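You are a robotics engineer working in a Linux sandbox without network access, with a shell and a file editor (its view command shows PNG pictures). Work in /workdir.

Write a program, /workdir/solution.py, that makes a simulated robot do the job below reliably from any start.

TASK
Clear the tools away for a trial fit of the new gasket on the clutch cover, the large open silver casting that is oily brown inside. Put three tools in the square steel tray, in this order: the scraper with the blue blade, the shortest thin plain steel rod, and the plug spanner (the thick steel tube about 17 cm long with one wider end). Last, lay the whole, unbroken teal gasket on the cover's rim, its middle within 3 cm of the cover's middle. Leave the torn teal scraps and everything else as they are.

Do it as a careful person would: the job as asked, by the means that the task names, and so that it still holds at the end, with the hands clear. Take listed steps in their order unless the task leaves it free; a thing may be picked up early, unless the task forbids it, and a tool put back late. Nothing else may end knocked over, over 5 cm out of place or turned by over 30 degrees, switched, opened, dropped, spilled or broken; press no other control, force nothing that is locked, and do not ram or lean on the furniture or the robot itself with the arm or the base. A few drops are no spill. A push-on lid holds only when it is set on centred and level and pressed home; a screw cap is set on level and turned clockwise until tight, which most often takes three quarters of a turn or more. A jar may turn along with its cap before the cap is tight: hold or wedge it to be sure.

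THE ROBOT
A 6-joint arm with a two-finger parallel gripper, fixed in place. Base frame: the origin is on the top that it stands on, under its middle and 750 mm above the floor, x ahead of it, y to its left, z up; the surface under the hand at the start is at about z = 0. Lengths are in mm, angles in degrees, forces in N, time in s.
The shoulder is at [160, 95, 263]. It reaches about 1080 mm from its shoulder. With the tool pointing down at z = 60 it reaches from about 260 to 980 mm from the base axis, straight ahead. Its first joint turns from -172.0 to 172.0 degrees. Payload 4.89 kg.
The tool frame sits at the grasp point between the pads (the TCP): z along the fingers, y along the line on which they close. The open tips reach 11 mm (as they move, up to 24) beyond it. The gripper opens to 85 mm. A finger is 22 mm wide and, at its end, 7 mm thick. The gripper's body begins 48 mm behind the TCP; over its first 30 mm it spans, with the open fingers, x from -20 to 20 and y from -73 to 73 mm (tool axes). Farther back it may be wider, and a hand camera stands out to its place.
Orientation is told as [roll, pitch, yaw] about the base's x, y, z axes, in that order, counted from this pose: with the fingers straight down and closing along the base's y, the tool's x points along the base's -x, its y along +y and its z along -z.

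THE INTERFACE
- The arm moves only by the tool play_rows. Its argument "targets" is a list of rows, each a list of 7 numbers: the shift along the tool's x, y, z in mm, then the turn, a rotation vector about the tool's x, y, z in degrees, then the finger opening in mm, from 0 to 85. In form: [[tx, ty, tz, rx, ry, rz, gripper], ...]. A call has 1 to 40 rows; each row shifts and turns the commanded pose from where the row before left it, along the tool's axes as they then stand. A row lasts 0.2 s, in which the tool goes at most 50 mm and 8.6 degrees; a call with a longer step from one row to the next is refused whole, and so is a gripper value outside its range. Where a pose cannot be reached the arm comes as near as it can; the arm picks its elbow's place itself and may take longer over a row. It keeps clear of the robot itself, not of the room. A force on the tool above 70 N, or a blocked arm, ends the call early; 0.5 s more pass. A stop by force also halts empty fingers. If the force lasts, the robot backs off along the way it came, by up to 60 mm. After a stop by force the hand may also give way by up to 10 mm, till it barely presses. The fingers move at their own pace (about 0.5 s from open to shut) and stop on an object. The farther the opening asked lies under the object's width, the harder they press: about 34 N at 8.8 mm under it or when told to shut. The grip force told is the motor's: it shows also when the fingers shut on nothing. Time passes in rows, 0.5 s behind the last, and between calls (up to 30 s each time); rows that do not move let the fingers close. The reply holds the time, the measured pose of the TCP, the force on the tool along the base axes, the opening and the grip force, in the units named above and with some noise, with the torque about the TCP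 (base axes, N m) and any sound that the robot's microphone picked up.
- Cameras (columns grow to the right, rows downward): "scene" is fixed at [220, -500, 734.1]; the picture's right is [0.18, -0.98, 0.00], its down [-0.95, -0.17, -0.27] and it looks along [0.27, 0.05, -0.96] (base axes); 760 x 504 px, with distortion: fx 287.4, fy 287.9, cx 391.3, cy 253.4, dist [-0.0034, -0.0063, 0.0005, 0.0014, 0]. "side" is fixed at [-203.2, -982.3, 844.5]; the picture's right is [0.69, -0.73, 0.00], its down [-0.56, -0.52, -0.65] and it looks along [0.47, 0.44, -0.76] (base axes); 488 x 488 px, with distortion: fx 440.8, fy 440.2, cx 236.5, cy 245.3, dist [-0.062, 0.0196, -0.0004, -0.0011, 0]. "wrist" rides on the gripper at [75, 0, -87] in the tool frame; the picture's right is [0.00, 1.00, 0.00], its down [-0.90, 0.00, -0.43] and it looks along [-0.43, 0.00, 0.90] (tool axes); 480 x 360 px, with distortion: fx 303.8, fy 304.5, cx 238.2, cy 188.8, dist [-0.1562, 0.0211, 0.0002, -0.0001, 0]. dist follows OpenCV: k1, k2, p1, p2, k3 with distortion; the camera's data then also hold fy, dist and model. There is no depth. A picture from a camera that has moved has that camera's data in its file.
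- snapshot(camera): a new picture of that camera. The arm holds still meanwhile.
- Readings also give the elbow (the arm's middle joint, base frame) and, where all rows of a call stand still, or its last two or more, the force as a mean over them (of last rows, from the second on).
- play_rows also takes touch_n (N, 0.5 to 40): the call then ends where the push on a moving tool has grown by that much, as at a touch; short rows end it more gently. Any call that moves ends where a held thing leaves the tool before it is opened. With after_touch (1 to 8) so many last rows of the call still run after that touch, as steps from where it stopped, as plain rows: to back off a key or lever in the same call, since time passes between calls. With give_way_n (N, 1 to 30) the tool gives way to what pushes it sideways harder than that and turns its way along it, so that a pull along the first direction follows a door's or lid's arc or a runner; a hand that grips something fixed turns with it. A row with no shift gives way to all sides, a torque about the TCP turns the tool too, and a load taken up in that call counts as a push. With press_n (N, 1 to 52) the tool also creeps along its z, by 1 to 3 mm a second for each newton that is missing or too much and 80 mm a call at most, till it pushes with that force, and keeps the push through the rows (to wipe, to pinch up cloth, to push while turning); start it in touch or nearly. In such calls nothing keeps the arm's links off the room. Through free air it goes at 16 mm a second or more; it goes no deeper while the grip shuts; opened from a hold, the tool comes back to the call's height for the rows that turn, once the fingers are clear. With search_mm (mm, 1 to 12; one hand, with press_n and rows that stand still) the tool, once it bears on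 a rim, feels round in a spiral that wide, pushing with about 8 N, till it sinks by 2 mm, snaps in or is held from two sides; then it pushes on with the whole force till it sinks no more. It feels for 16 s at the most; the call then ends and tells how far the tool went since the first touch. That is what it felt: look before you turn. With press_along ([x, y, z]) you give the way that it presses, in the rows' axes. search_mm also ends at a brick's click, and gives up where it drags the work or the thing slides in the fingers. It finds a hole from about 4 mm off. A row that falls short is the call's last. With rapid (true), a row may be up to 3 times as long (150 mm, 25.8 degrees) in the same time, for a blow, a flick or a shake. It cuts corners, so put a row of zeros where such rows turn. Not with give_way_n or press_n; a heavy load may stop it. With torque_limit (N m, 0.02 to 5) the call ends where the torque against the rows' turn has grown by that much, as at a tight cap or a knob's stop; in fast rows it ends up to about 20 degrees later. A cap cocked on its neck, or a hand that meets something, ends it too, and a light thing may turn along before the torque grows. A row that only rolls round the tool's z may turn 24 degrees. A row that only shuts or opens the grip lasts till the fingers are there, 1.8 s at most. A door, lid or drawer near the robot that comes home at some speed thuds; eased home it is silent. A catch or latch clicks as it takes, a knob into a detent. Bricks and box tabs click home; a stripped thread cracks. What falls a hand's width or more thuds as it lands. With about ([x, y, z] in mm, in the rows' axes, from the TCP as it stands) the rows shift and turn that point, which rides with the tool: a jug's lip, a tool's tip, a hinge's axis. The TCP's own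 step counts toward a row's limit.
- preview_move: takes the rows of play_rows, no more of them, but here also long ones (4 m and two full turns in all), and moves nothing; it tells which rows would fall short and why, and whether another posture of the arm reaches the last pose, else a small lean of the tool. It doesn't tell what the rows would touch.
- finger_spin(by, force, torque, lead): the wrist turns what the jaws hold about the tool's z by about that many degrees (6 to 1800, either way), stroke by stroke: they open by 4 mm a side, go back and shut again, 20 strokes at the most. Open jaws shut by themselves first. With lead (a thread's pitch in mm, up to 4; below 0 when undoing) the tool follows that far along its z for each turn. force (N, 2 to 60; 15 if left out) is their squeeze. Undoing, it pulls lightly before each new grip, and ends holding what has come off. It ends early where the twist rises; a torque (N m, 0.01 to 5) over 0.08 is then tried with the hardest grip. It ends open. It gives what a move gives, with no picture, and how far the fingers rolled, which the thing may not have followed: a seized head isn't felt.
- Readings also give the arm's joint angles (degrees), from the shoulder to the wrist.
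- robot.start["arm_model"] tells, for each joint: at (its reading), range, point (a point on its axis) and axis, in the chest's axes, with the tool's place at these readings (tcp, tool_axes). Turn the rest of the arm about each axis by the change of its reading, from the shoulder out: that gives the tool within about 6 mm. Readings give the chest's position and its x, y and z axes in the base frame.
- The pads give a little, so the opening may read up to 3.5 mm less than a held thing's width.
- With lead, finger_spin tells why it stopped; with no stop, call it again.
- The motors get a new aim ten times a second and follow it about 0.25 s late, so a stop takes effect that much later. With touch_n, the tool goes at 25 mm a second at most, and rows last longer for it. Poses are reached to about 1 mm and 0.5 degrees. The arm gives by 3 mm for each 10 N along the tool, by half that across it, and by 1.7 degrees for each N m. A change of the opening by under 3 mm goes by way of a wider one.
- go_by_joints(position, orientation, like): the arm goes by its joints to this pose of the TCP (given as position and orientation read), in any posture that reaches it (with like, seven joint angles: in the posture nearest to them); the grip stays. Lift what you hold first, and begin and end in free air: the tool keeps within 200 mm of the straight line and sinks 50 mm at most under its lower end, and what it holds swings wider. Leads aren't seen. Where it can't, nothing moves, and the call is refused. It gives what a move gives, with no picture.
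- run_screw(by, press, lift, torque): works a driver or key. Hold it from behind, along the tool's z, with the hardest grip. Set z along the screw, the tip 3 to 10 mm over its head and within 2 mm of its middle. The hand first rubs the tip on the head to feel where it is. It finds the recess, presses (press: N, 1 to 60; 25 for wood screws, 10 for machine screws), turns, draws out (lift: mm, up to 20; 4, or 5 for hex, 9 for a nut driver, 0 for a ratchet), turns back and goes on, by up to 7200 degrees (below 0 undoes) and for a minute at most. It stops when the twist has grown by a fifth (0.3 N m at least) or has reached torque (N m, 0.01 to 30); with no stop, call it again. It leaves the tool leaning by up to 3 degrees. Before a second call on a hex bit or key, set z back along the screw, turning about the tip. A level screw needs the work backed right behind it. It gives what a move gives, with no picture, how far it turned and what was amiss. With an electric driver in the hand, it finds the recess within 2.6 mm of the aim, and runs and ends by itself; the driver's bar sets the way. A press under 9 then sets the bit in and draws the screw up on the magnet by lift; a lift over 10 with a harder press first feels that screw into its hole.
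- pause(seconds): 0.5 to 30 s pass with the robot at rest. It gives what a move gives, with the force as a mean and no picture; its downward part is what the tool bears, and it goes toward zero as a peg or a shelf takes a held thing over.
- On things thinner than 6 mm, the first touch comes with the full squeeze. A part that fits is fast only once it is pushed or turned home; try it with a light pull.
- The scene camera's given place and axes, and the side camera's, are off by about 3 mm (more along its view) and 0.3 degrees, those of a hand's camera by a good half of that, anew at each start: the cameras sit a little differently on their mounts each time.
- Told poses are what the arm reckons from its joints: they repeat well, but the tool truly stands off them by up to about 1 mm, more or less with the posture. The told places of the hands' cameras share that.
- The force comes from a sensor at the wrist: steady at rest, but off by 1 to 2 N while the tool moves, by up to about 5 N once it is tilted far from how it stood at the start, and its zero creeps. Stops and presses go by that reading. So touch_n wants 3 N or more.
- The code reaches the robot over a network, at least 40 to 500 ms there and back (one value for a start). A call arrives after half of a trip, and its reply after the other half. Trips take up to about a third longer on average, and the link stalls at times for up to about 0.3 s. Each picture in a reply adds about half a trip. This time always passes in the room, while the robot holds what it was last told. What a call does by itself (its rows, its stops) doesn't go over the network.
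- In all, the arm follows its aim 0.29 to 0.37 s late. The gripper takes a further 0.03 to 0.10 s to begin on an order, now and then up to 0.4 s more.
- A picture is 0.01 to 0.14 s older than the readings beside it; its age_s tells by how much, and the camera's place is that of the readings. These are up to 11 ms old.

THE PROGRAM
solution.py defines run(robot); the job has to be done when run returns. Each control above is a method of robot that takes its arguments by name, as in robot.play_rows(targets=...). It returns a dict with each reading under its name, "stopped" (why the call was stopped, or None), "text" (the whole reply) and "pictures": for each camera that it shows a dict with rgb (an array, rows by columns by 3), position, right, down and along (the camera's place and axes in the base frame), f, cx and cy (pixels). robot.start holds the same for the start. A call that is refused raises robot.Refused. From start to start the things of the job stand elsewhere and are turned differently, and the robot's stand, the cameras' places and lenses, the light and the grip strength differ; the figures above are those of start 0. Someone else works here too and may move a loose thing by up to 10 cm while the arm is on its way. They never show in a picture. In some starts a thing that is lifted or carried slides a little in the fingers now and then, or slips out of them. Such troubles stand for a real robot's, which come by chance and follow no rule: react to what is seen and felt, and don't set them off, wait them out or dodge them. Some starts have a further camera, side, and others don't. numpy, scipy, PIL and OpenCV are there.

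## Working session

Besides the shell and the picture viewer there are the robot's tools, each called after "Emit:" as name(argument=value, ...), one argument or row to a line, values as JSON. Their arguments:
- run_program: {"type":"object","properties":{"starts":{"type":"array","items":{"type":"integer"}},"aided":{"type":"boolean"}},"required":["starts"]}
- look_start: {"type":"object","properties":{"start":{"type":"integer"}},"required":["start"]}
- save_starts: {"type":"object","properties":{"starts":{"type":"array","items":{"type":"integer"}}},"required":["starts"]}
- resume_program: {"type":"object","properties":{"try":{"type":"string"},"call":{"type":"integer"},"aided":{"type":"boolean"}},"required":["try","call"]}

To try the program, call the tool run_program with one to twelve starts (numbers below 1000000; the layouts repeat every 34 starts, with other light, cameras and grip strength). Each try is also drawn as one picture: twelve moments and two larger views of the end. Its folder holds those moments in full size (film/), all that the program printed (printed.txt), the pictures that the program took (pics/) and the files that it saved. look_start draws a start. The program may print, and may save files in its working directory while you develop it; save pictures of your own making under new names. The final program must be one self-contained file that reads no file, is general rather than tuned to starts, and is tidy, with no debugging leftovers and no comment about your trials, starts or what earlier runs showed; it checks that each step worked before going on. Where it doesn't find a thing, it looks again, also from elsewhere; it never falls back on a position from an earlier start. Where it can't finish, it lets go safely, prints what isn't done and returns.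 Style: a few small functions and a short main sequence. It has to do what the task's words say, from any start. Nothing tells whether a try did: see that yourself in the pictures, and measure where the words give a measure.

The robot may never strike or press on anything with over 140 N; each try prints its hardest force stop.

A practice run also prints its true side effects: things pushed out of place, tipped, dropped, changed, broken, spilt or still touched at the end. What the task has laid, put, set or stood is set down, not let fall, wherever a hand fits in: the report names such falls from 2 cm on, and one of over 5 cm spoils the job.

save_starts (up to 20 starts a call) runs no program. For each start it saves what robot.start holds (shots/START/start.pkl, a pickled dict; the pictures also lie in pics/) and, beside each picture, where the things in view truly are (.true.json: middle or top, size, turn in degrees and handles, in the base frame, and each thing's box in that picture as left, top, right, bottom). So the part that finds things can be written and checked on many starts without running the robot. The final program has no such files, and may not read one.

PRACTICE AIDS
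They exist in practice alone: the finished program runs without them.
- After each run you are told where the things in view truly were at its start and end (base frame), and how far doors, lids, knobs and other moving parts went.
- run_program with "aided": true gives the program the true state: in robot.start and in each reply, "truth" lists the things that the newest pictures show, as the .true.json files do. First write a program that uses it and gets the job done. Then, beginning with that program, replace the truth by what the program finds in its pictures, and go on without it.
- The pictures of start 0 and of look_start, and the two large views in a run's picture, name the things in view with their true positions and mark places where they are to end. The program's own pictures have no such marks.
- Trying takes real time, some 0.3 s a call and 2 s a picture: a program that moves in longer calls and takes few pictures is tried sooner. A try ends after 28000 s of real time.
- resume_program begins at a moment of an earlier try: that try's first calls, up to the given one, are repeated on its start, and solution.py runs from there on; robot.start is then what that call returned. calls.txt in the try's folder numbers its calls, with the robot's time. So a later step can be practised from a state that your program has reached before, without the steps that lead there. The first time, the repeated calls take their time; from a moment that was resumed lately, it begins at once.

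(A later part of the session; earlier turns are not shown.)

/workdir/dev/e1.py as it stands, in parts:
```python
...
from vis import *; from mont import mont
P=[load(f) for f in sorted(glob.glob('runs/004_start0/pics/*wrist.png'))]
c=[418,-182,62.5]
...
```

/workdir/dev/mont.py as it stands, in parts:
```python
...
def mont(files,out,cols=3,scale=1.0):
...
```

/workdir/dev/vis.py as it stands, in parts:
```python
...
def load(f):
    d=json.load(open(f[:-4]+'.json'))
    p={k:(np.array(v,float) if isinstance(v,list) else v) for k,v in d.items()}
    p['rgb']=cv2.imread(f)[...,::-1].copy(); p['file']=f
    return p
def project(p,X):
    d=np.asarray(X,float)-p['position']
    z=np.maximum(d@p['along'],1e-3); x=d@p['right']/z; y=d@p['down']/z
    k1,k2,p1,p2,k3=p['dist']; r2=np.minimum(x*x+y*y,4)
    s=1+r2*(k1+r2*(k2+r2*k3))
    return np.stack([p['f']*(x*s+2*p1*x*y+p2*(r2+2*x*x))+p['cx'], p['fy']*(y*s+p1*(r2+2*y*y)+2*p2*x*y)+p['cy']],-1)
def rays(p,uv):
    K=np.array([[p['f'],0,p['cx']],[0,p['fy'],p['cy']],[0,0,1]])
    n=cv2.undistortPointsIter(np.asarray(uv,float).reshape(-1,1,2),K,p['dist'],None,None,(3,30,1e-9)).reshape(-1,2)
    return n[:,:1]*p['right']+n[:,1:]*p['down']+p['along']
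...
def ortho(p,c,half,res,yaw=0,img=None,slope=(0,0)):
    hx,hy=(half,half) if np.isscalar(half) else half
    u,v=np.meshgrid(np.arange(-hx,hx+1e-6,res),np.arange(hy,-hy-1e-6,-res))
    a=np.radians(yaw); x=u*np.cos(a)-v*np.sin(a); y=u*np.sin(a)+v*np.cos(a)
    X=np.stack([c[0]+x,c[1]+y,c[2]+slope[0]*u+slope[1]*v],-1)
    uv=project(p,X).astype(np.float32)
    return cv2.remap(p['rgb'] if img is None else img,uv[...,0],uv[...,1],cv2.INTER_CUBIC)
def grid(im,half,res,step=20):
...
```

View /workdir/view/a.png

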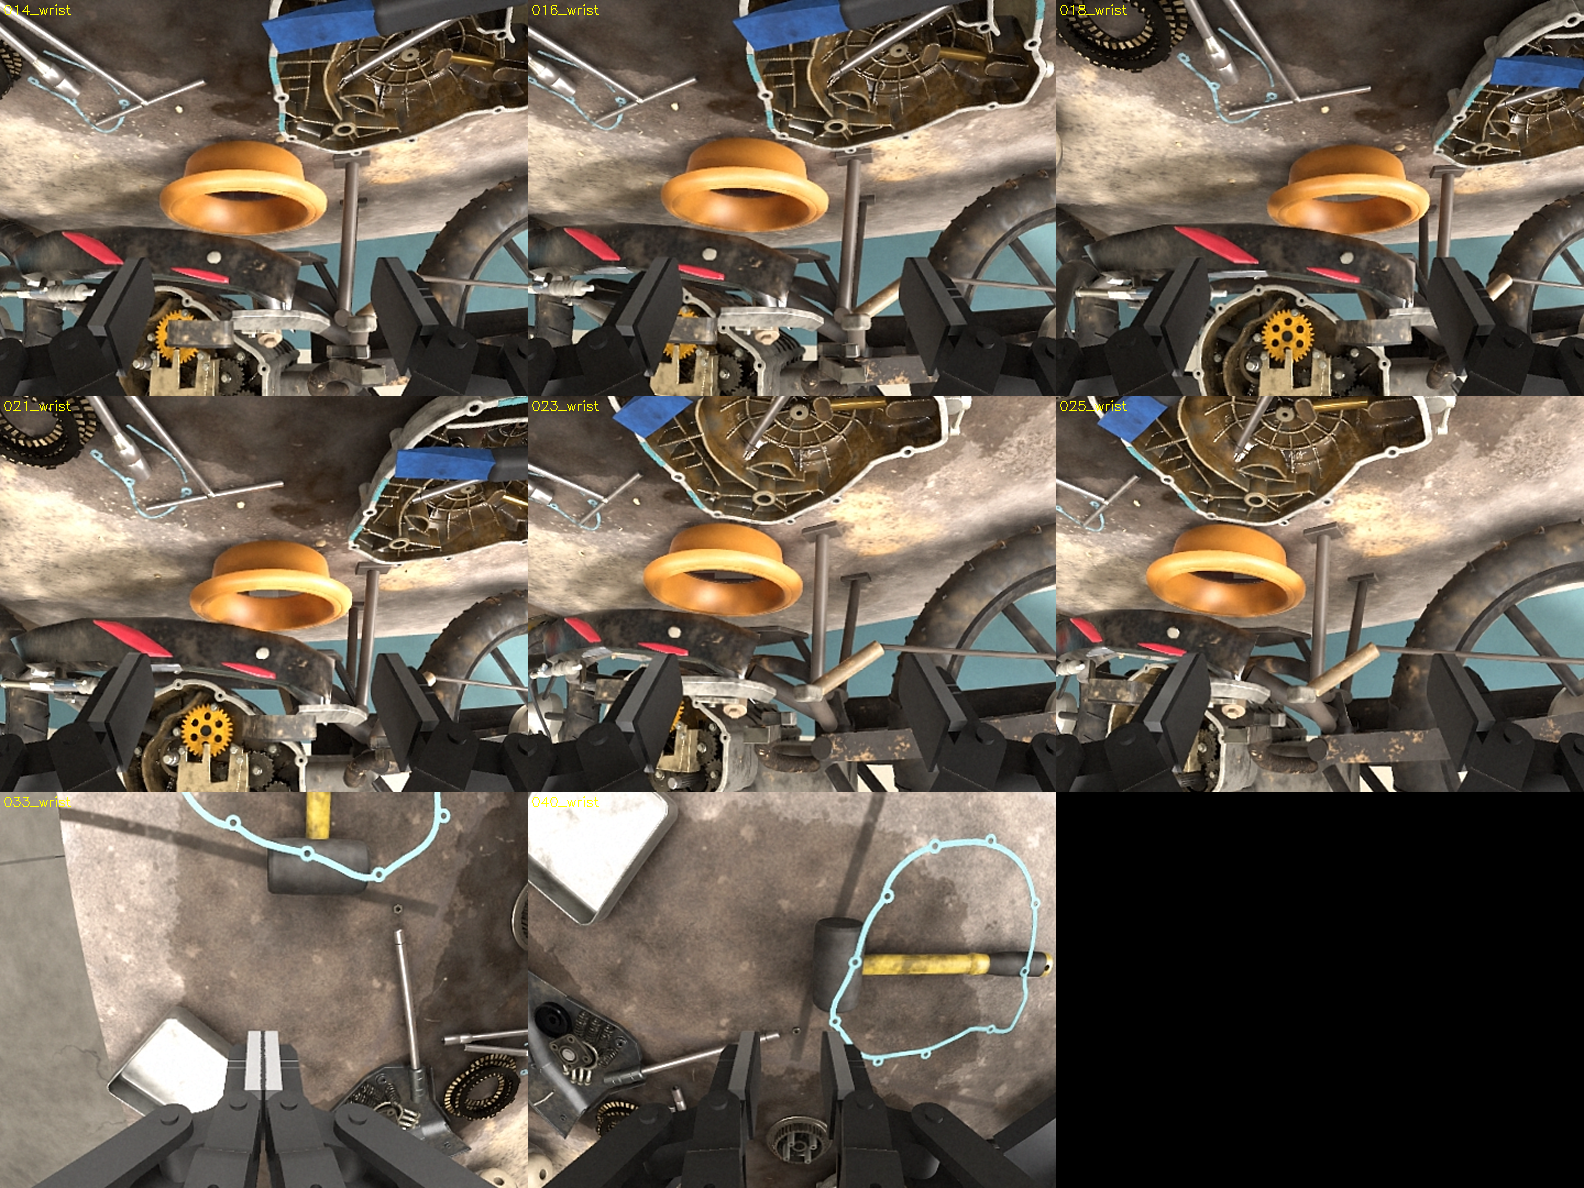

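View /workdir/view/b.png

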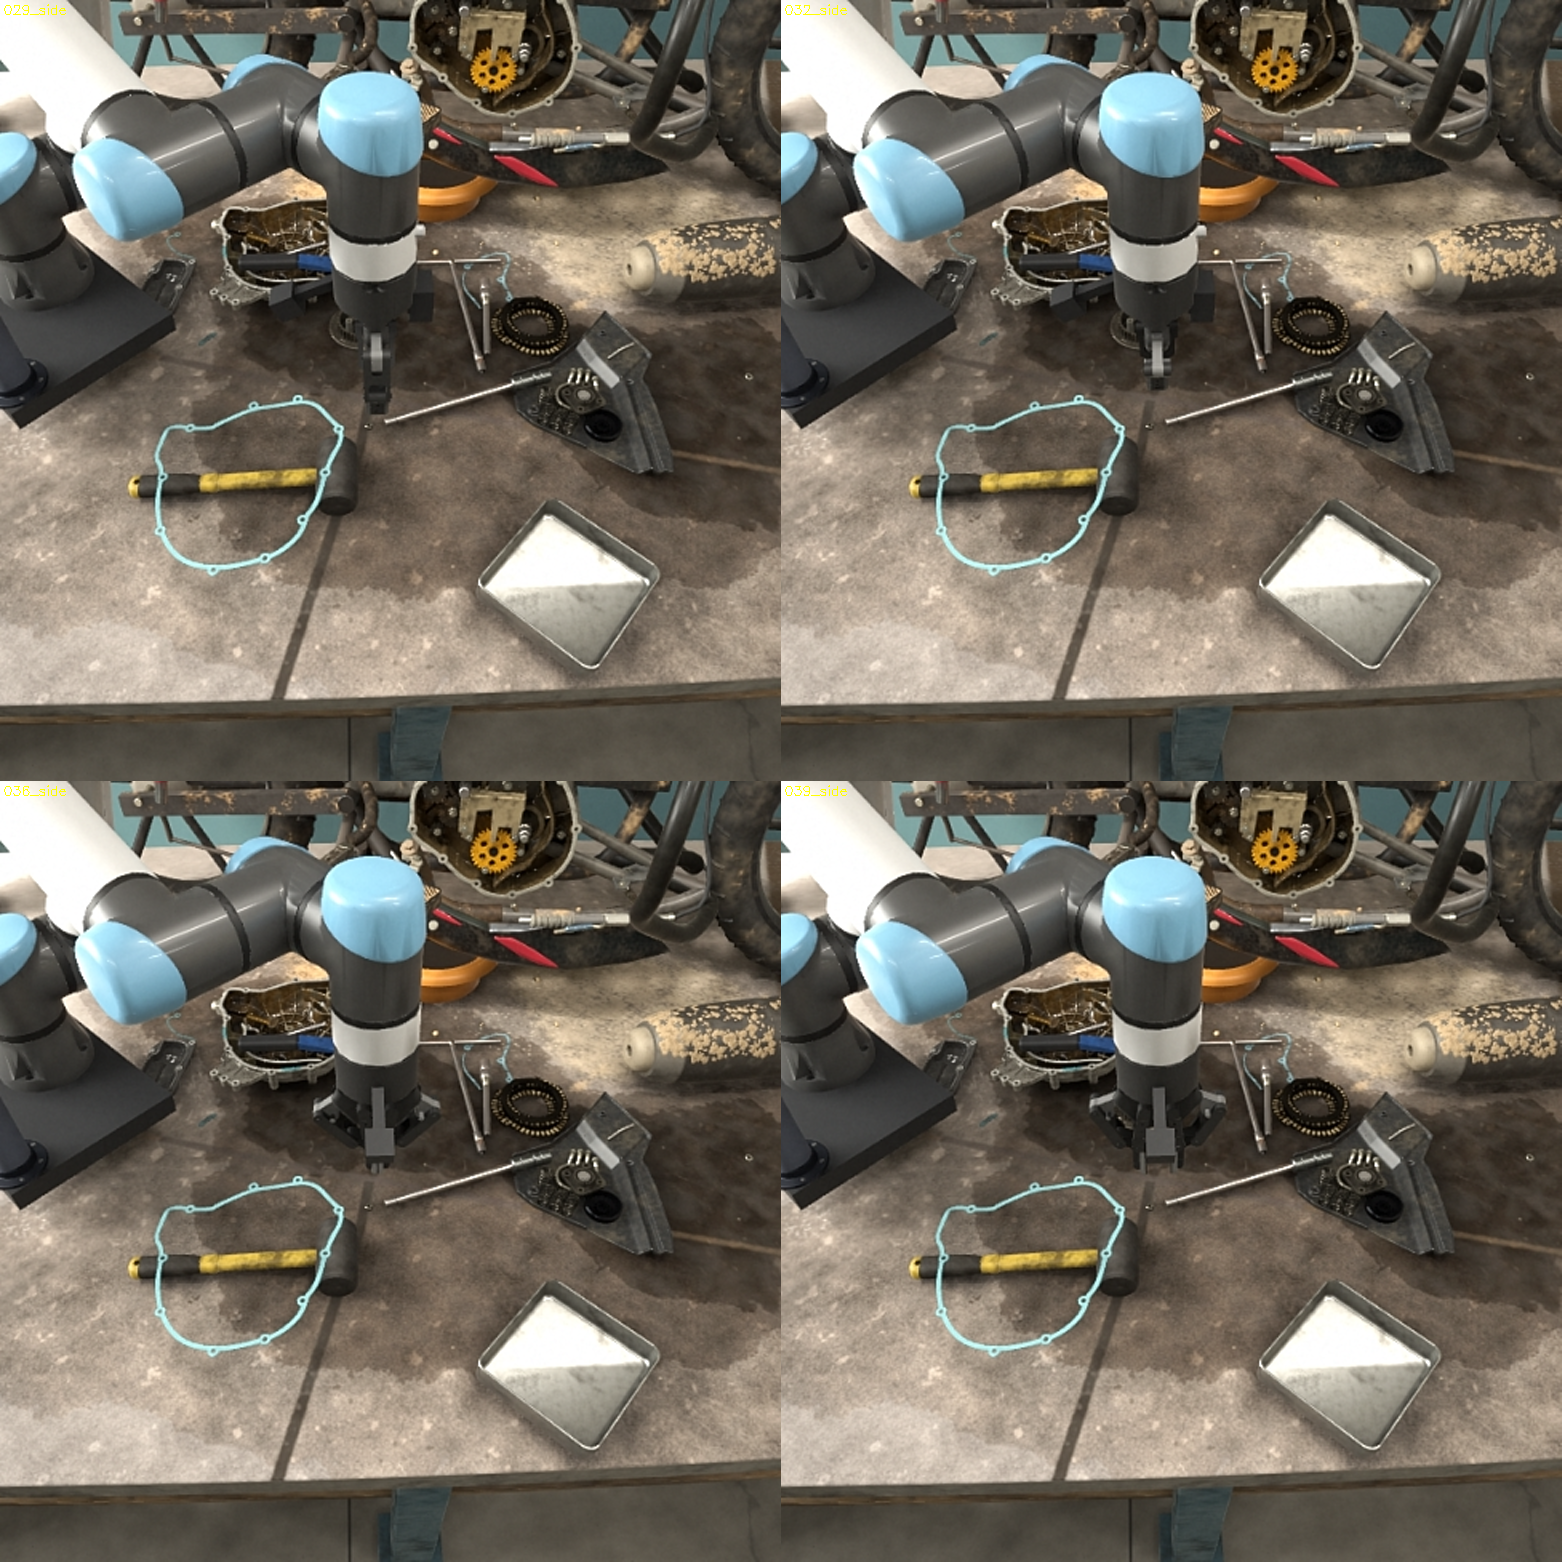

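View /workdir/runs/005_start0/film.png

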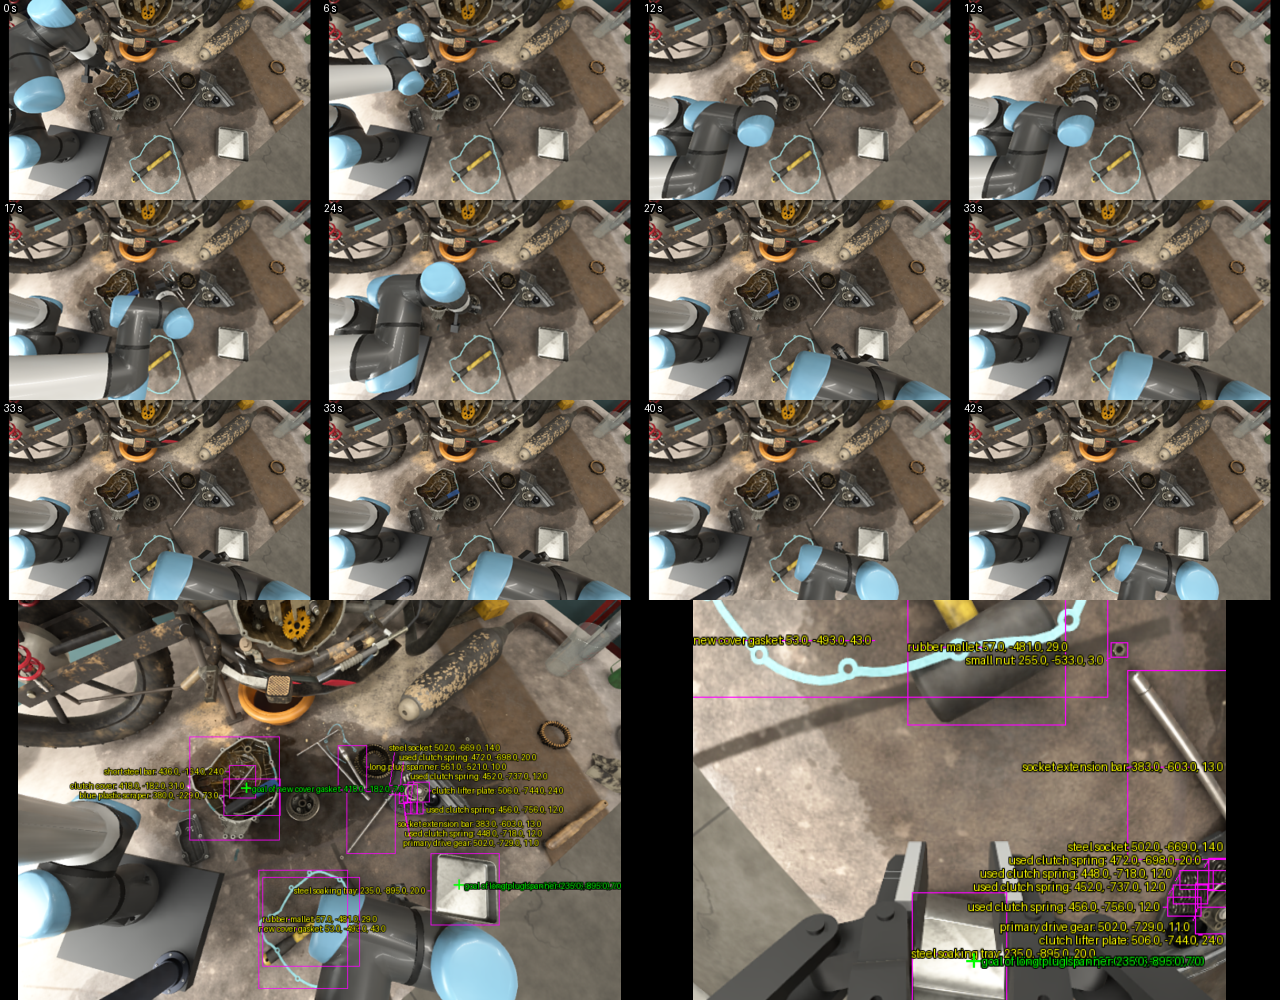

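```bash
cd /workdir; cat > dev/e2.py <<'EOF'
import sys; sys.path.insert(0,'dev')
from vis import *; from mont import mont
P=[load(f) for f in sorted(glob.glob('runs/005_start0/pics/*wrist.png'))]
for p in P:
    y=p['right']; z=-0.43*p['down']+0.903*p['along']; x=np.cross(y,z)
    print(p['file'][-13:], (p['position']-75*x+87*z).round(1), z.round(2))
def sweep(ref,others,depths,win=5):
    h,w=ref['rgb'].shape[:2]
    uv=np.stack(np.meshgrid(np.arange(w),np.arange(h)),-1).reshape(-1,2)
    r=rays(ref,uv).reshape(h,w,3)
    g=lambda p: p['rgb'].astype(np.float32)
    a=g(ref); a=a-cv2.blur(a,(15,15))
    O=[g(o)-cv2.blur(g(o),(15,15)) for o in others]
    C=[]
    for d in depths:
        X=ref['position']+r*d; c=0
        for o,b in zip(others,O):
            m=project(o,X).astype(np.float32)
            bb=cv2.remap(b,m[...,0],m[...,1],cv2.INTER_LINEAR)
            s=lambda x: cv2.blur(x.sum(-1),(win,win))
            c=c+s(a*bb)/np.sqrt(s(a*a)*s(bb*bb)+200)
        C.append(c/len(O))
    C=np.array(C); k=C.argmax(0)
    return ref['position']+r*np.array(depths)[k][...,None], C.max(0)
pts=[];cols=[]
D=1/np.linspace(1/130,1/1200,160)
for i,j in [(5,6),(6,5),(7,8),(8,7),(9,10),(10,9)]:
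    X,c=sweep(P[i],[P[j]],D,9); m=(c>0.9)&(X[...,2]>100)
    m=cv2.erode(m.astype(np.uint8),np.ones((3,3)))>0
    pts.append(X[m]);cols.append(P[i]['rgb'][m])
pts=np.vstack(pts);cols=np.vstack(cols)
im=np.full((1000,700,3),255,np.uint8)
o=np.argsort(pts[:,2])
cm=cv2.applyColorMap(np.clip((pts[:,2]-100)/350*255,0,255).astype(np.uint8)[:,None],cv2.COLORMAP_JET)[:,0]
im2=im.copy()
for k in o:
    x,y=int(pts[k,0]-300),int(200-pts[k,1])
    if 0<=x<700 and 0<=y<1000: im[y,x]=cm[k]; im2[y,x]=cols[k][::-1]
for I in (im,im2):
    for x in range(300,1000,100): cv2.line(I,(x-300,0),(x-300,1000),(200,200,200)); cv2.putText(I,str(x),(x-300,12),0,.4,(0,0,0))
    for y in range(200,-800,-100): cv2.line(I,(0,200-y),(700,200-y),(200,200,200)); cv2.putText(I,str(y),(0,200-y),0,.4,(0,0,0))
    for q in [(436,-164),(601,-488),(561,-521),(418,-182)]: cv2.circle(I,(q[0]-300,200-q[1]),4,(255,0,255),-1)
cv2.imwrite('view/a.png',np.hstack([im,im2]))
np.save('dev/bike.npy',pts)
# cover heights
P4=[load(f) for f in sorted(glob.glob('runs/004_start0/pics/*wrist.png'))]
V=[P[1],P[2],P[3],P[4],P4[6]]
Z=np.arange(0,70,1.0); C=[]
for z in Z:
    O=[ortho(p,[418,-182,z],130,0.4,-45).astype(np.float32).mean(-1) for p in V]
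    O=[o-cv2.blur(o,(21,21)) for o in O]; c=0;n=0
    s=lambda x: cv2.blur(x,(11,11))
    for i in range(len(O)):
        for j in range(i):
            c=c+s(O[i]*O[j])/np.sqrt(s(O[i]**2)*s(O[j]**2)+100);n+=1
    C.append(c/n)
C=np.array(C); H=Z[C.argmax(0)]; np.save('dev/coverH.npy',H)
hm=cv2.applyColorMap((H/70*255).astype(np.uint8),cv2.COLORMAP_TURBO); hm[C.max(0)<0.3]=0
hm=grid(hm[...,::-1],130,0.4)
for z in range(0,70,10): cv2.putText(hm,str(z),(600,640-z*3),0,.6,[int(v) for v in cv2.applyColorMap(np.array([[int(z/70*255)]],np.uint8),cv2.COLORMAP_TURBO)[0,0]],2)
mont([hm,grid(ortho(P[1],[418,-182,15],130,0.4,-45),130,0.4)],'view/b.png',2,1.3)
EOF
python3 dev/e2.py
```

```text
000_wrist.png [ 431.7 -196.3  270.7] [ 0.  0. -1.]
003_wrist.png [ 420.1 -175.2  141.7] [-0.24  0.09 -0.97]
005_wrist.png [ 449.9 -175.5  141.9] [-0.24  0.09 -0.97]
008_wrist.png [ 445.3 -150.9  142.2] [-0.24  0.09 -0.97]
010_wrist.png [ 445.2 -200.3  140.9] [-0.25  0.1  -0.96]
014_wrist.png [ 387.  -319.4  251.7] [ 0.66  0.24 -0.71]
016_wrist.png [ 373.2 -281.9  251.3] [ 0.67  0.24 -0.7 ]
018_wrist.png [ 438.9 -467.8  250.3] [ 0.61  0.36 -0.71]
021_wrist.png [ 419.8 -433.2  251.9] [ 0.62  0.35 -0.71]
023_wrist.png [ 343.9 -170.6  282.9] [ 0.7   0.12 -0.71]
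025_wrist.png [ 336.3 -131.6  281.9] [ 0.7   0.13 -0.71]
033_wrist.png [ 148.3 -650.1  303.8] [ 0.   -0.01 -1.  ]
040_wrist.png [ 149.9 -650.3  302.2] [ 0.01  0.   -1.  ]
```

View /workdir/view/a.png

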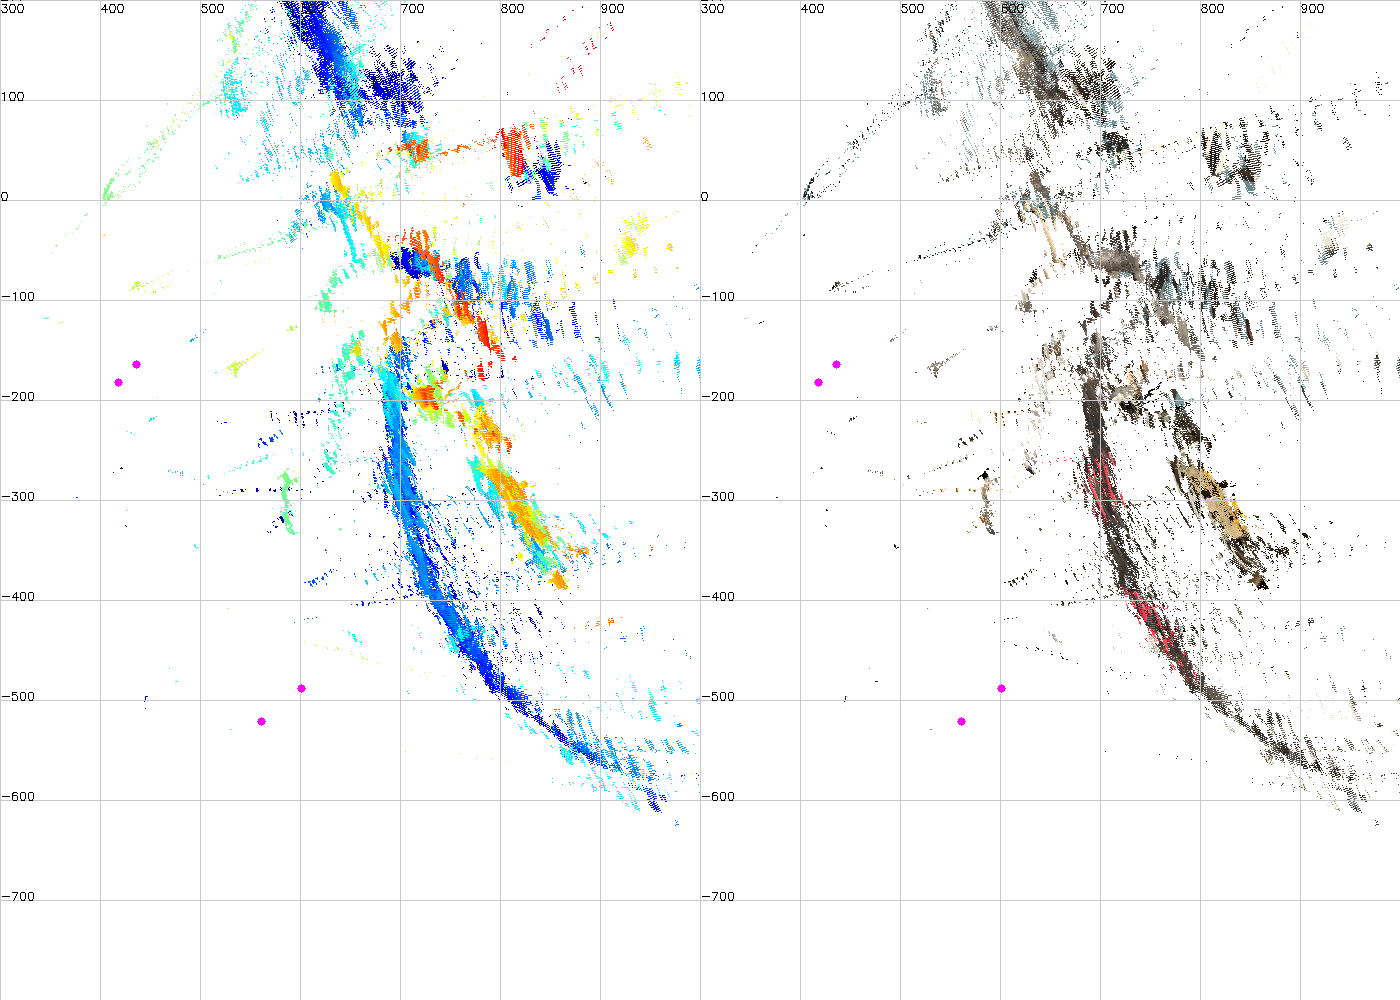

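View /workdir/view/b.png

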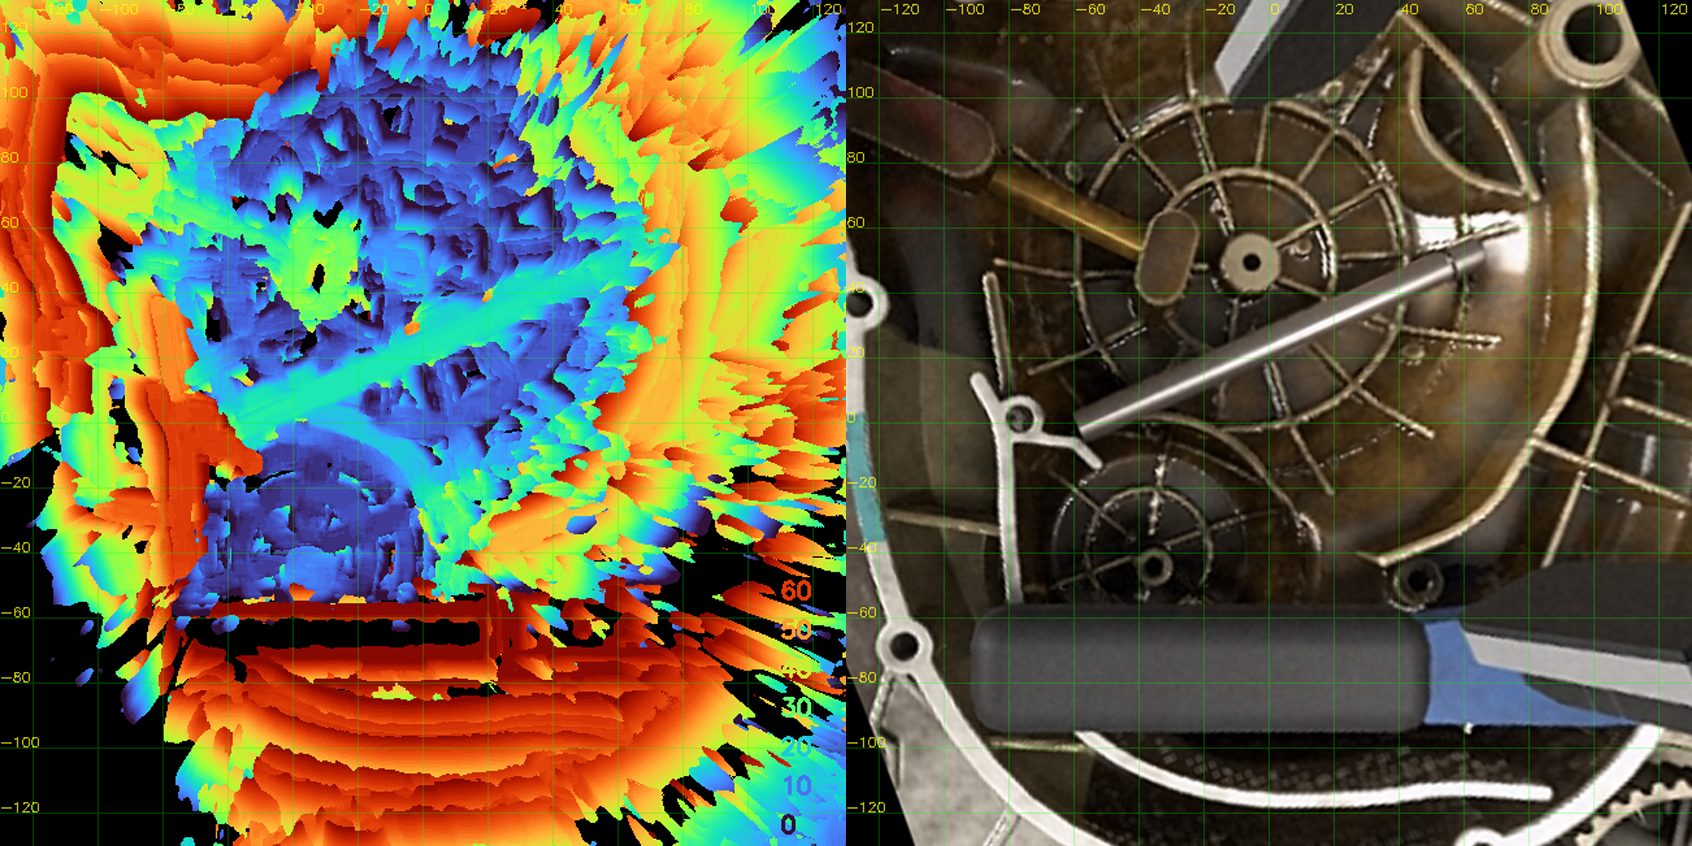

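```bash
cd /workdir; cat > dev/e3.py <<'EOF'
import sys; sys.path.insert(0,'dev')
from vis import *; from mont import mont
out=[]
for s in range(34):
    T={t['name']:t for t in json.load(open(f'shots/{s}/pics/000_scene.true.json'))['things']}
    t=T['steel soaking tray']; d=np.array(t['centre'][:2])-[60,0]
    a=np.degrees(np.arctan2(d[1],d[0])); out.append((round(np.hypot(*d)), s, round((t['yaw']+45-a+45)%90-45)))
print(sorted(out))
P=[load(f) for f in sorted(glob.glob('runs/004_start0/pics/*wrist.png'))]
ims=[grid(ortho(P[i],[235,-895,z],100,0.25,1),100,0.25,10) for i,z in ((14,40),(16,40),(14,2),(16,2))]
mont(ims,'view/a.png',2)
ims=[grid(ortho(P[i],[53,-493,43],155,0.4,-45,slope=(0.123,0)),155,0.4,20) for i in (17,18,20,21)]
mont(ims,'view/b.png',2)
ims=[grid(ortho(P[i],[380,-229,z],(100,30),0.25,-45),(100,30),0.25,10) for z in (64,73,82) for i in (2,4,5,7)]
mont(ims,'view/c.png',2)
EOF
python3 dev/e3.py
```

```text
[(786, 9, -9), (832, 21, -13), (837, 12, 27), (840, 8, 16), (870, 22, 6), (870, 32, -4), (872, 20, 25), (876, 7, -5), (877, 5, -8), (891, 19, -16), (894, 13, -37), (895, 11, 11), (904, 1, 26), (912, 0, 35), (914, 15, -10), (920, 4, -22), (921, 17, -7), (923, 26, -20), (926, 25, 1), (947, 30, 23), (949, 3, 24), (949, 6, 10), (964, 14, -14), (966, 28, -23), (969, 33, 37), (977, 18, 7), (993, 31, 20), (1001, 24, -22), (1011, 27, -29), (1013, 16, 43), (1014, 10, 21), (1016, 29, -24), (1026, 2, 39), (1046, 23, -43)]
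```

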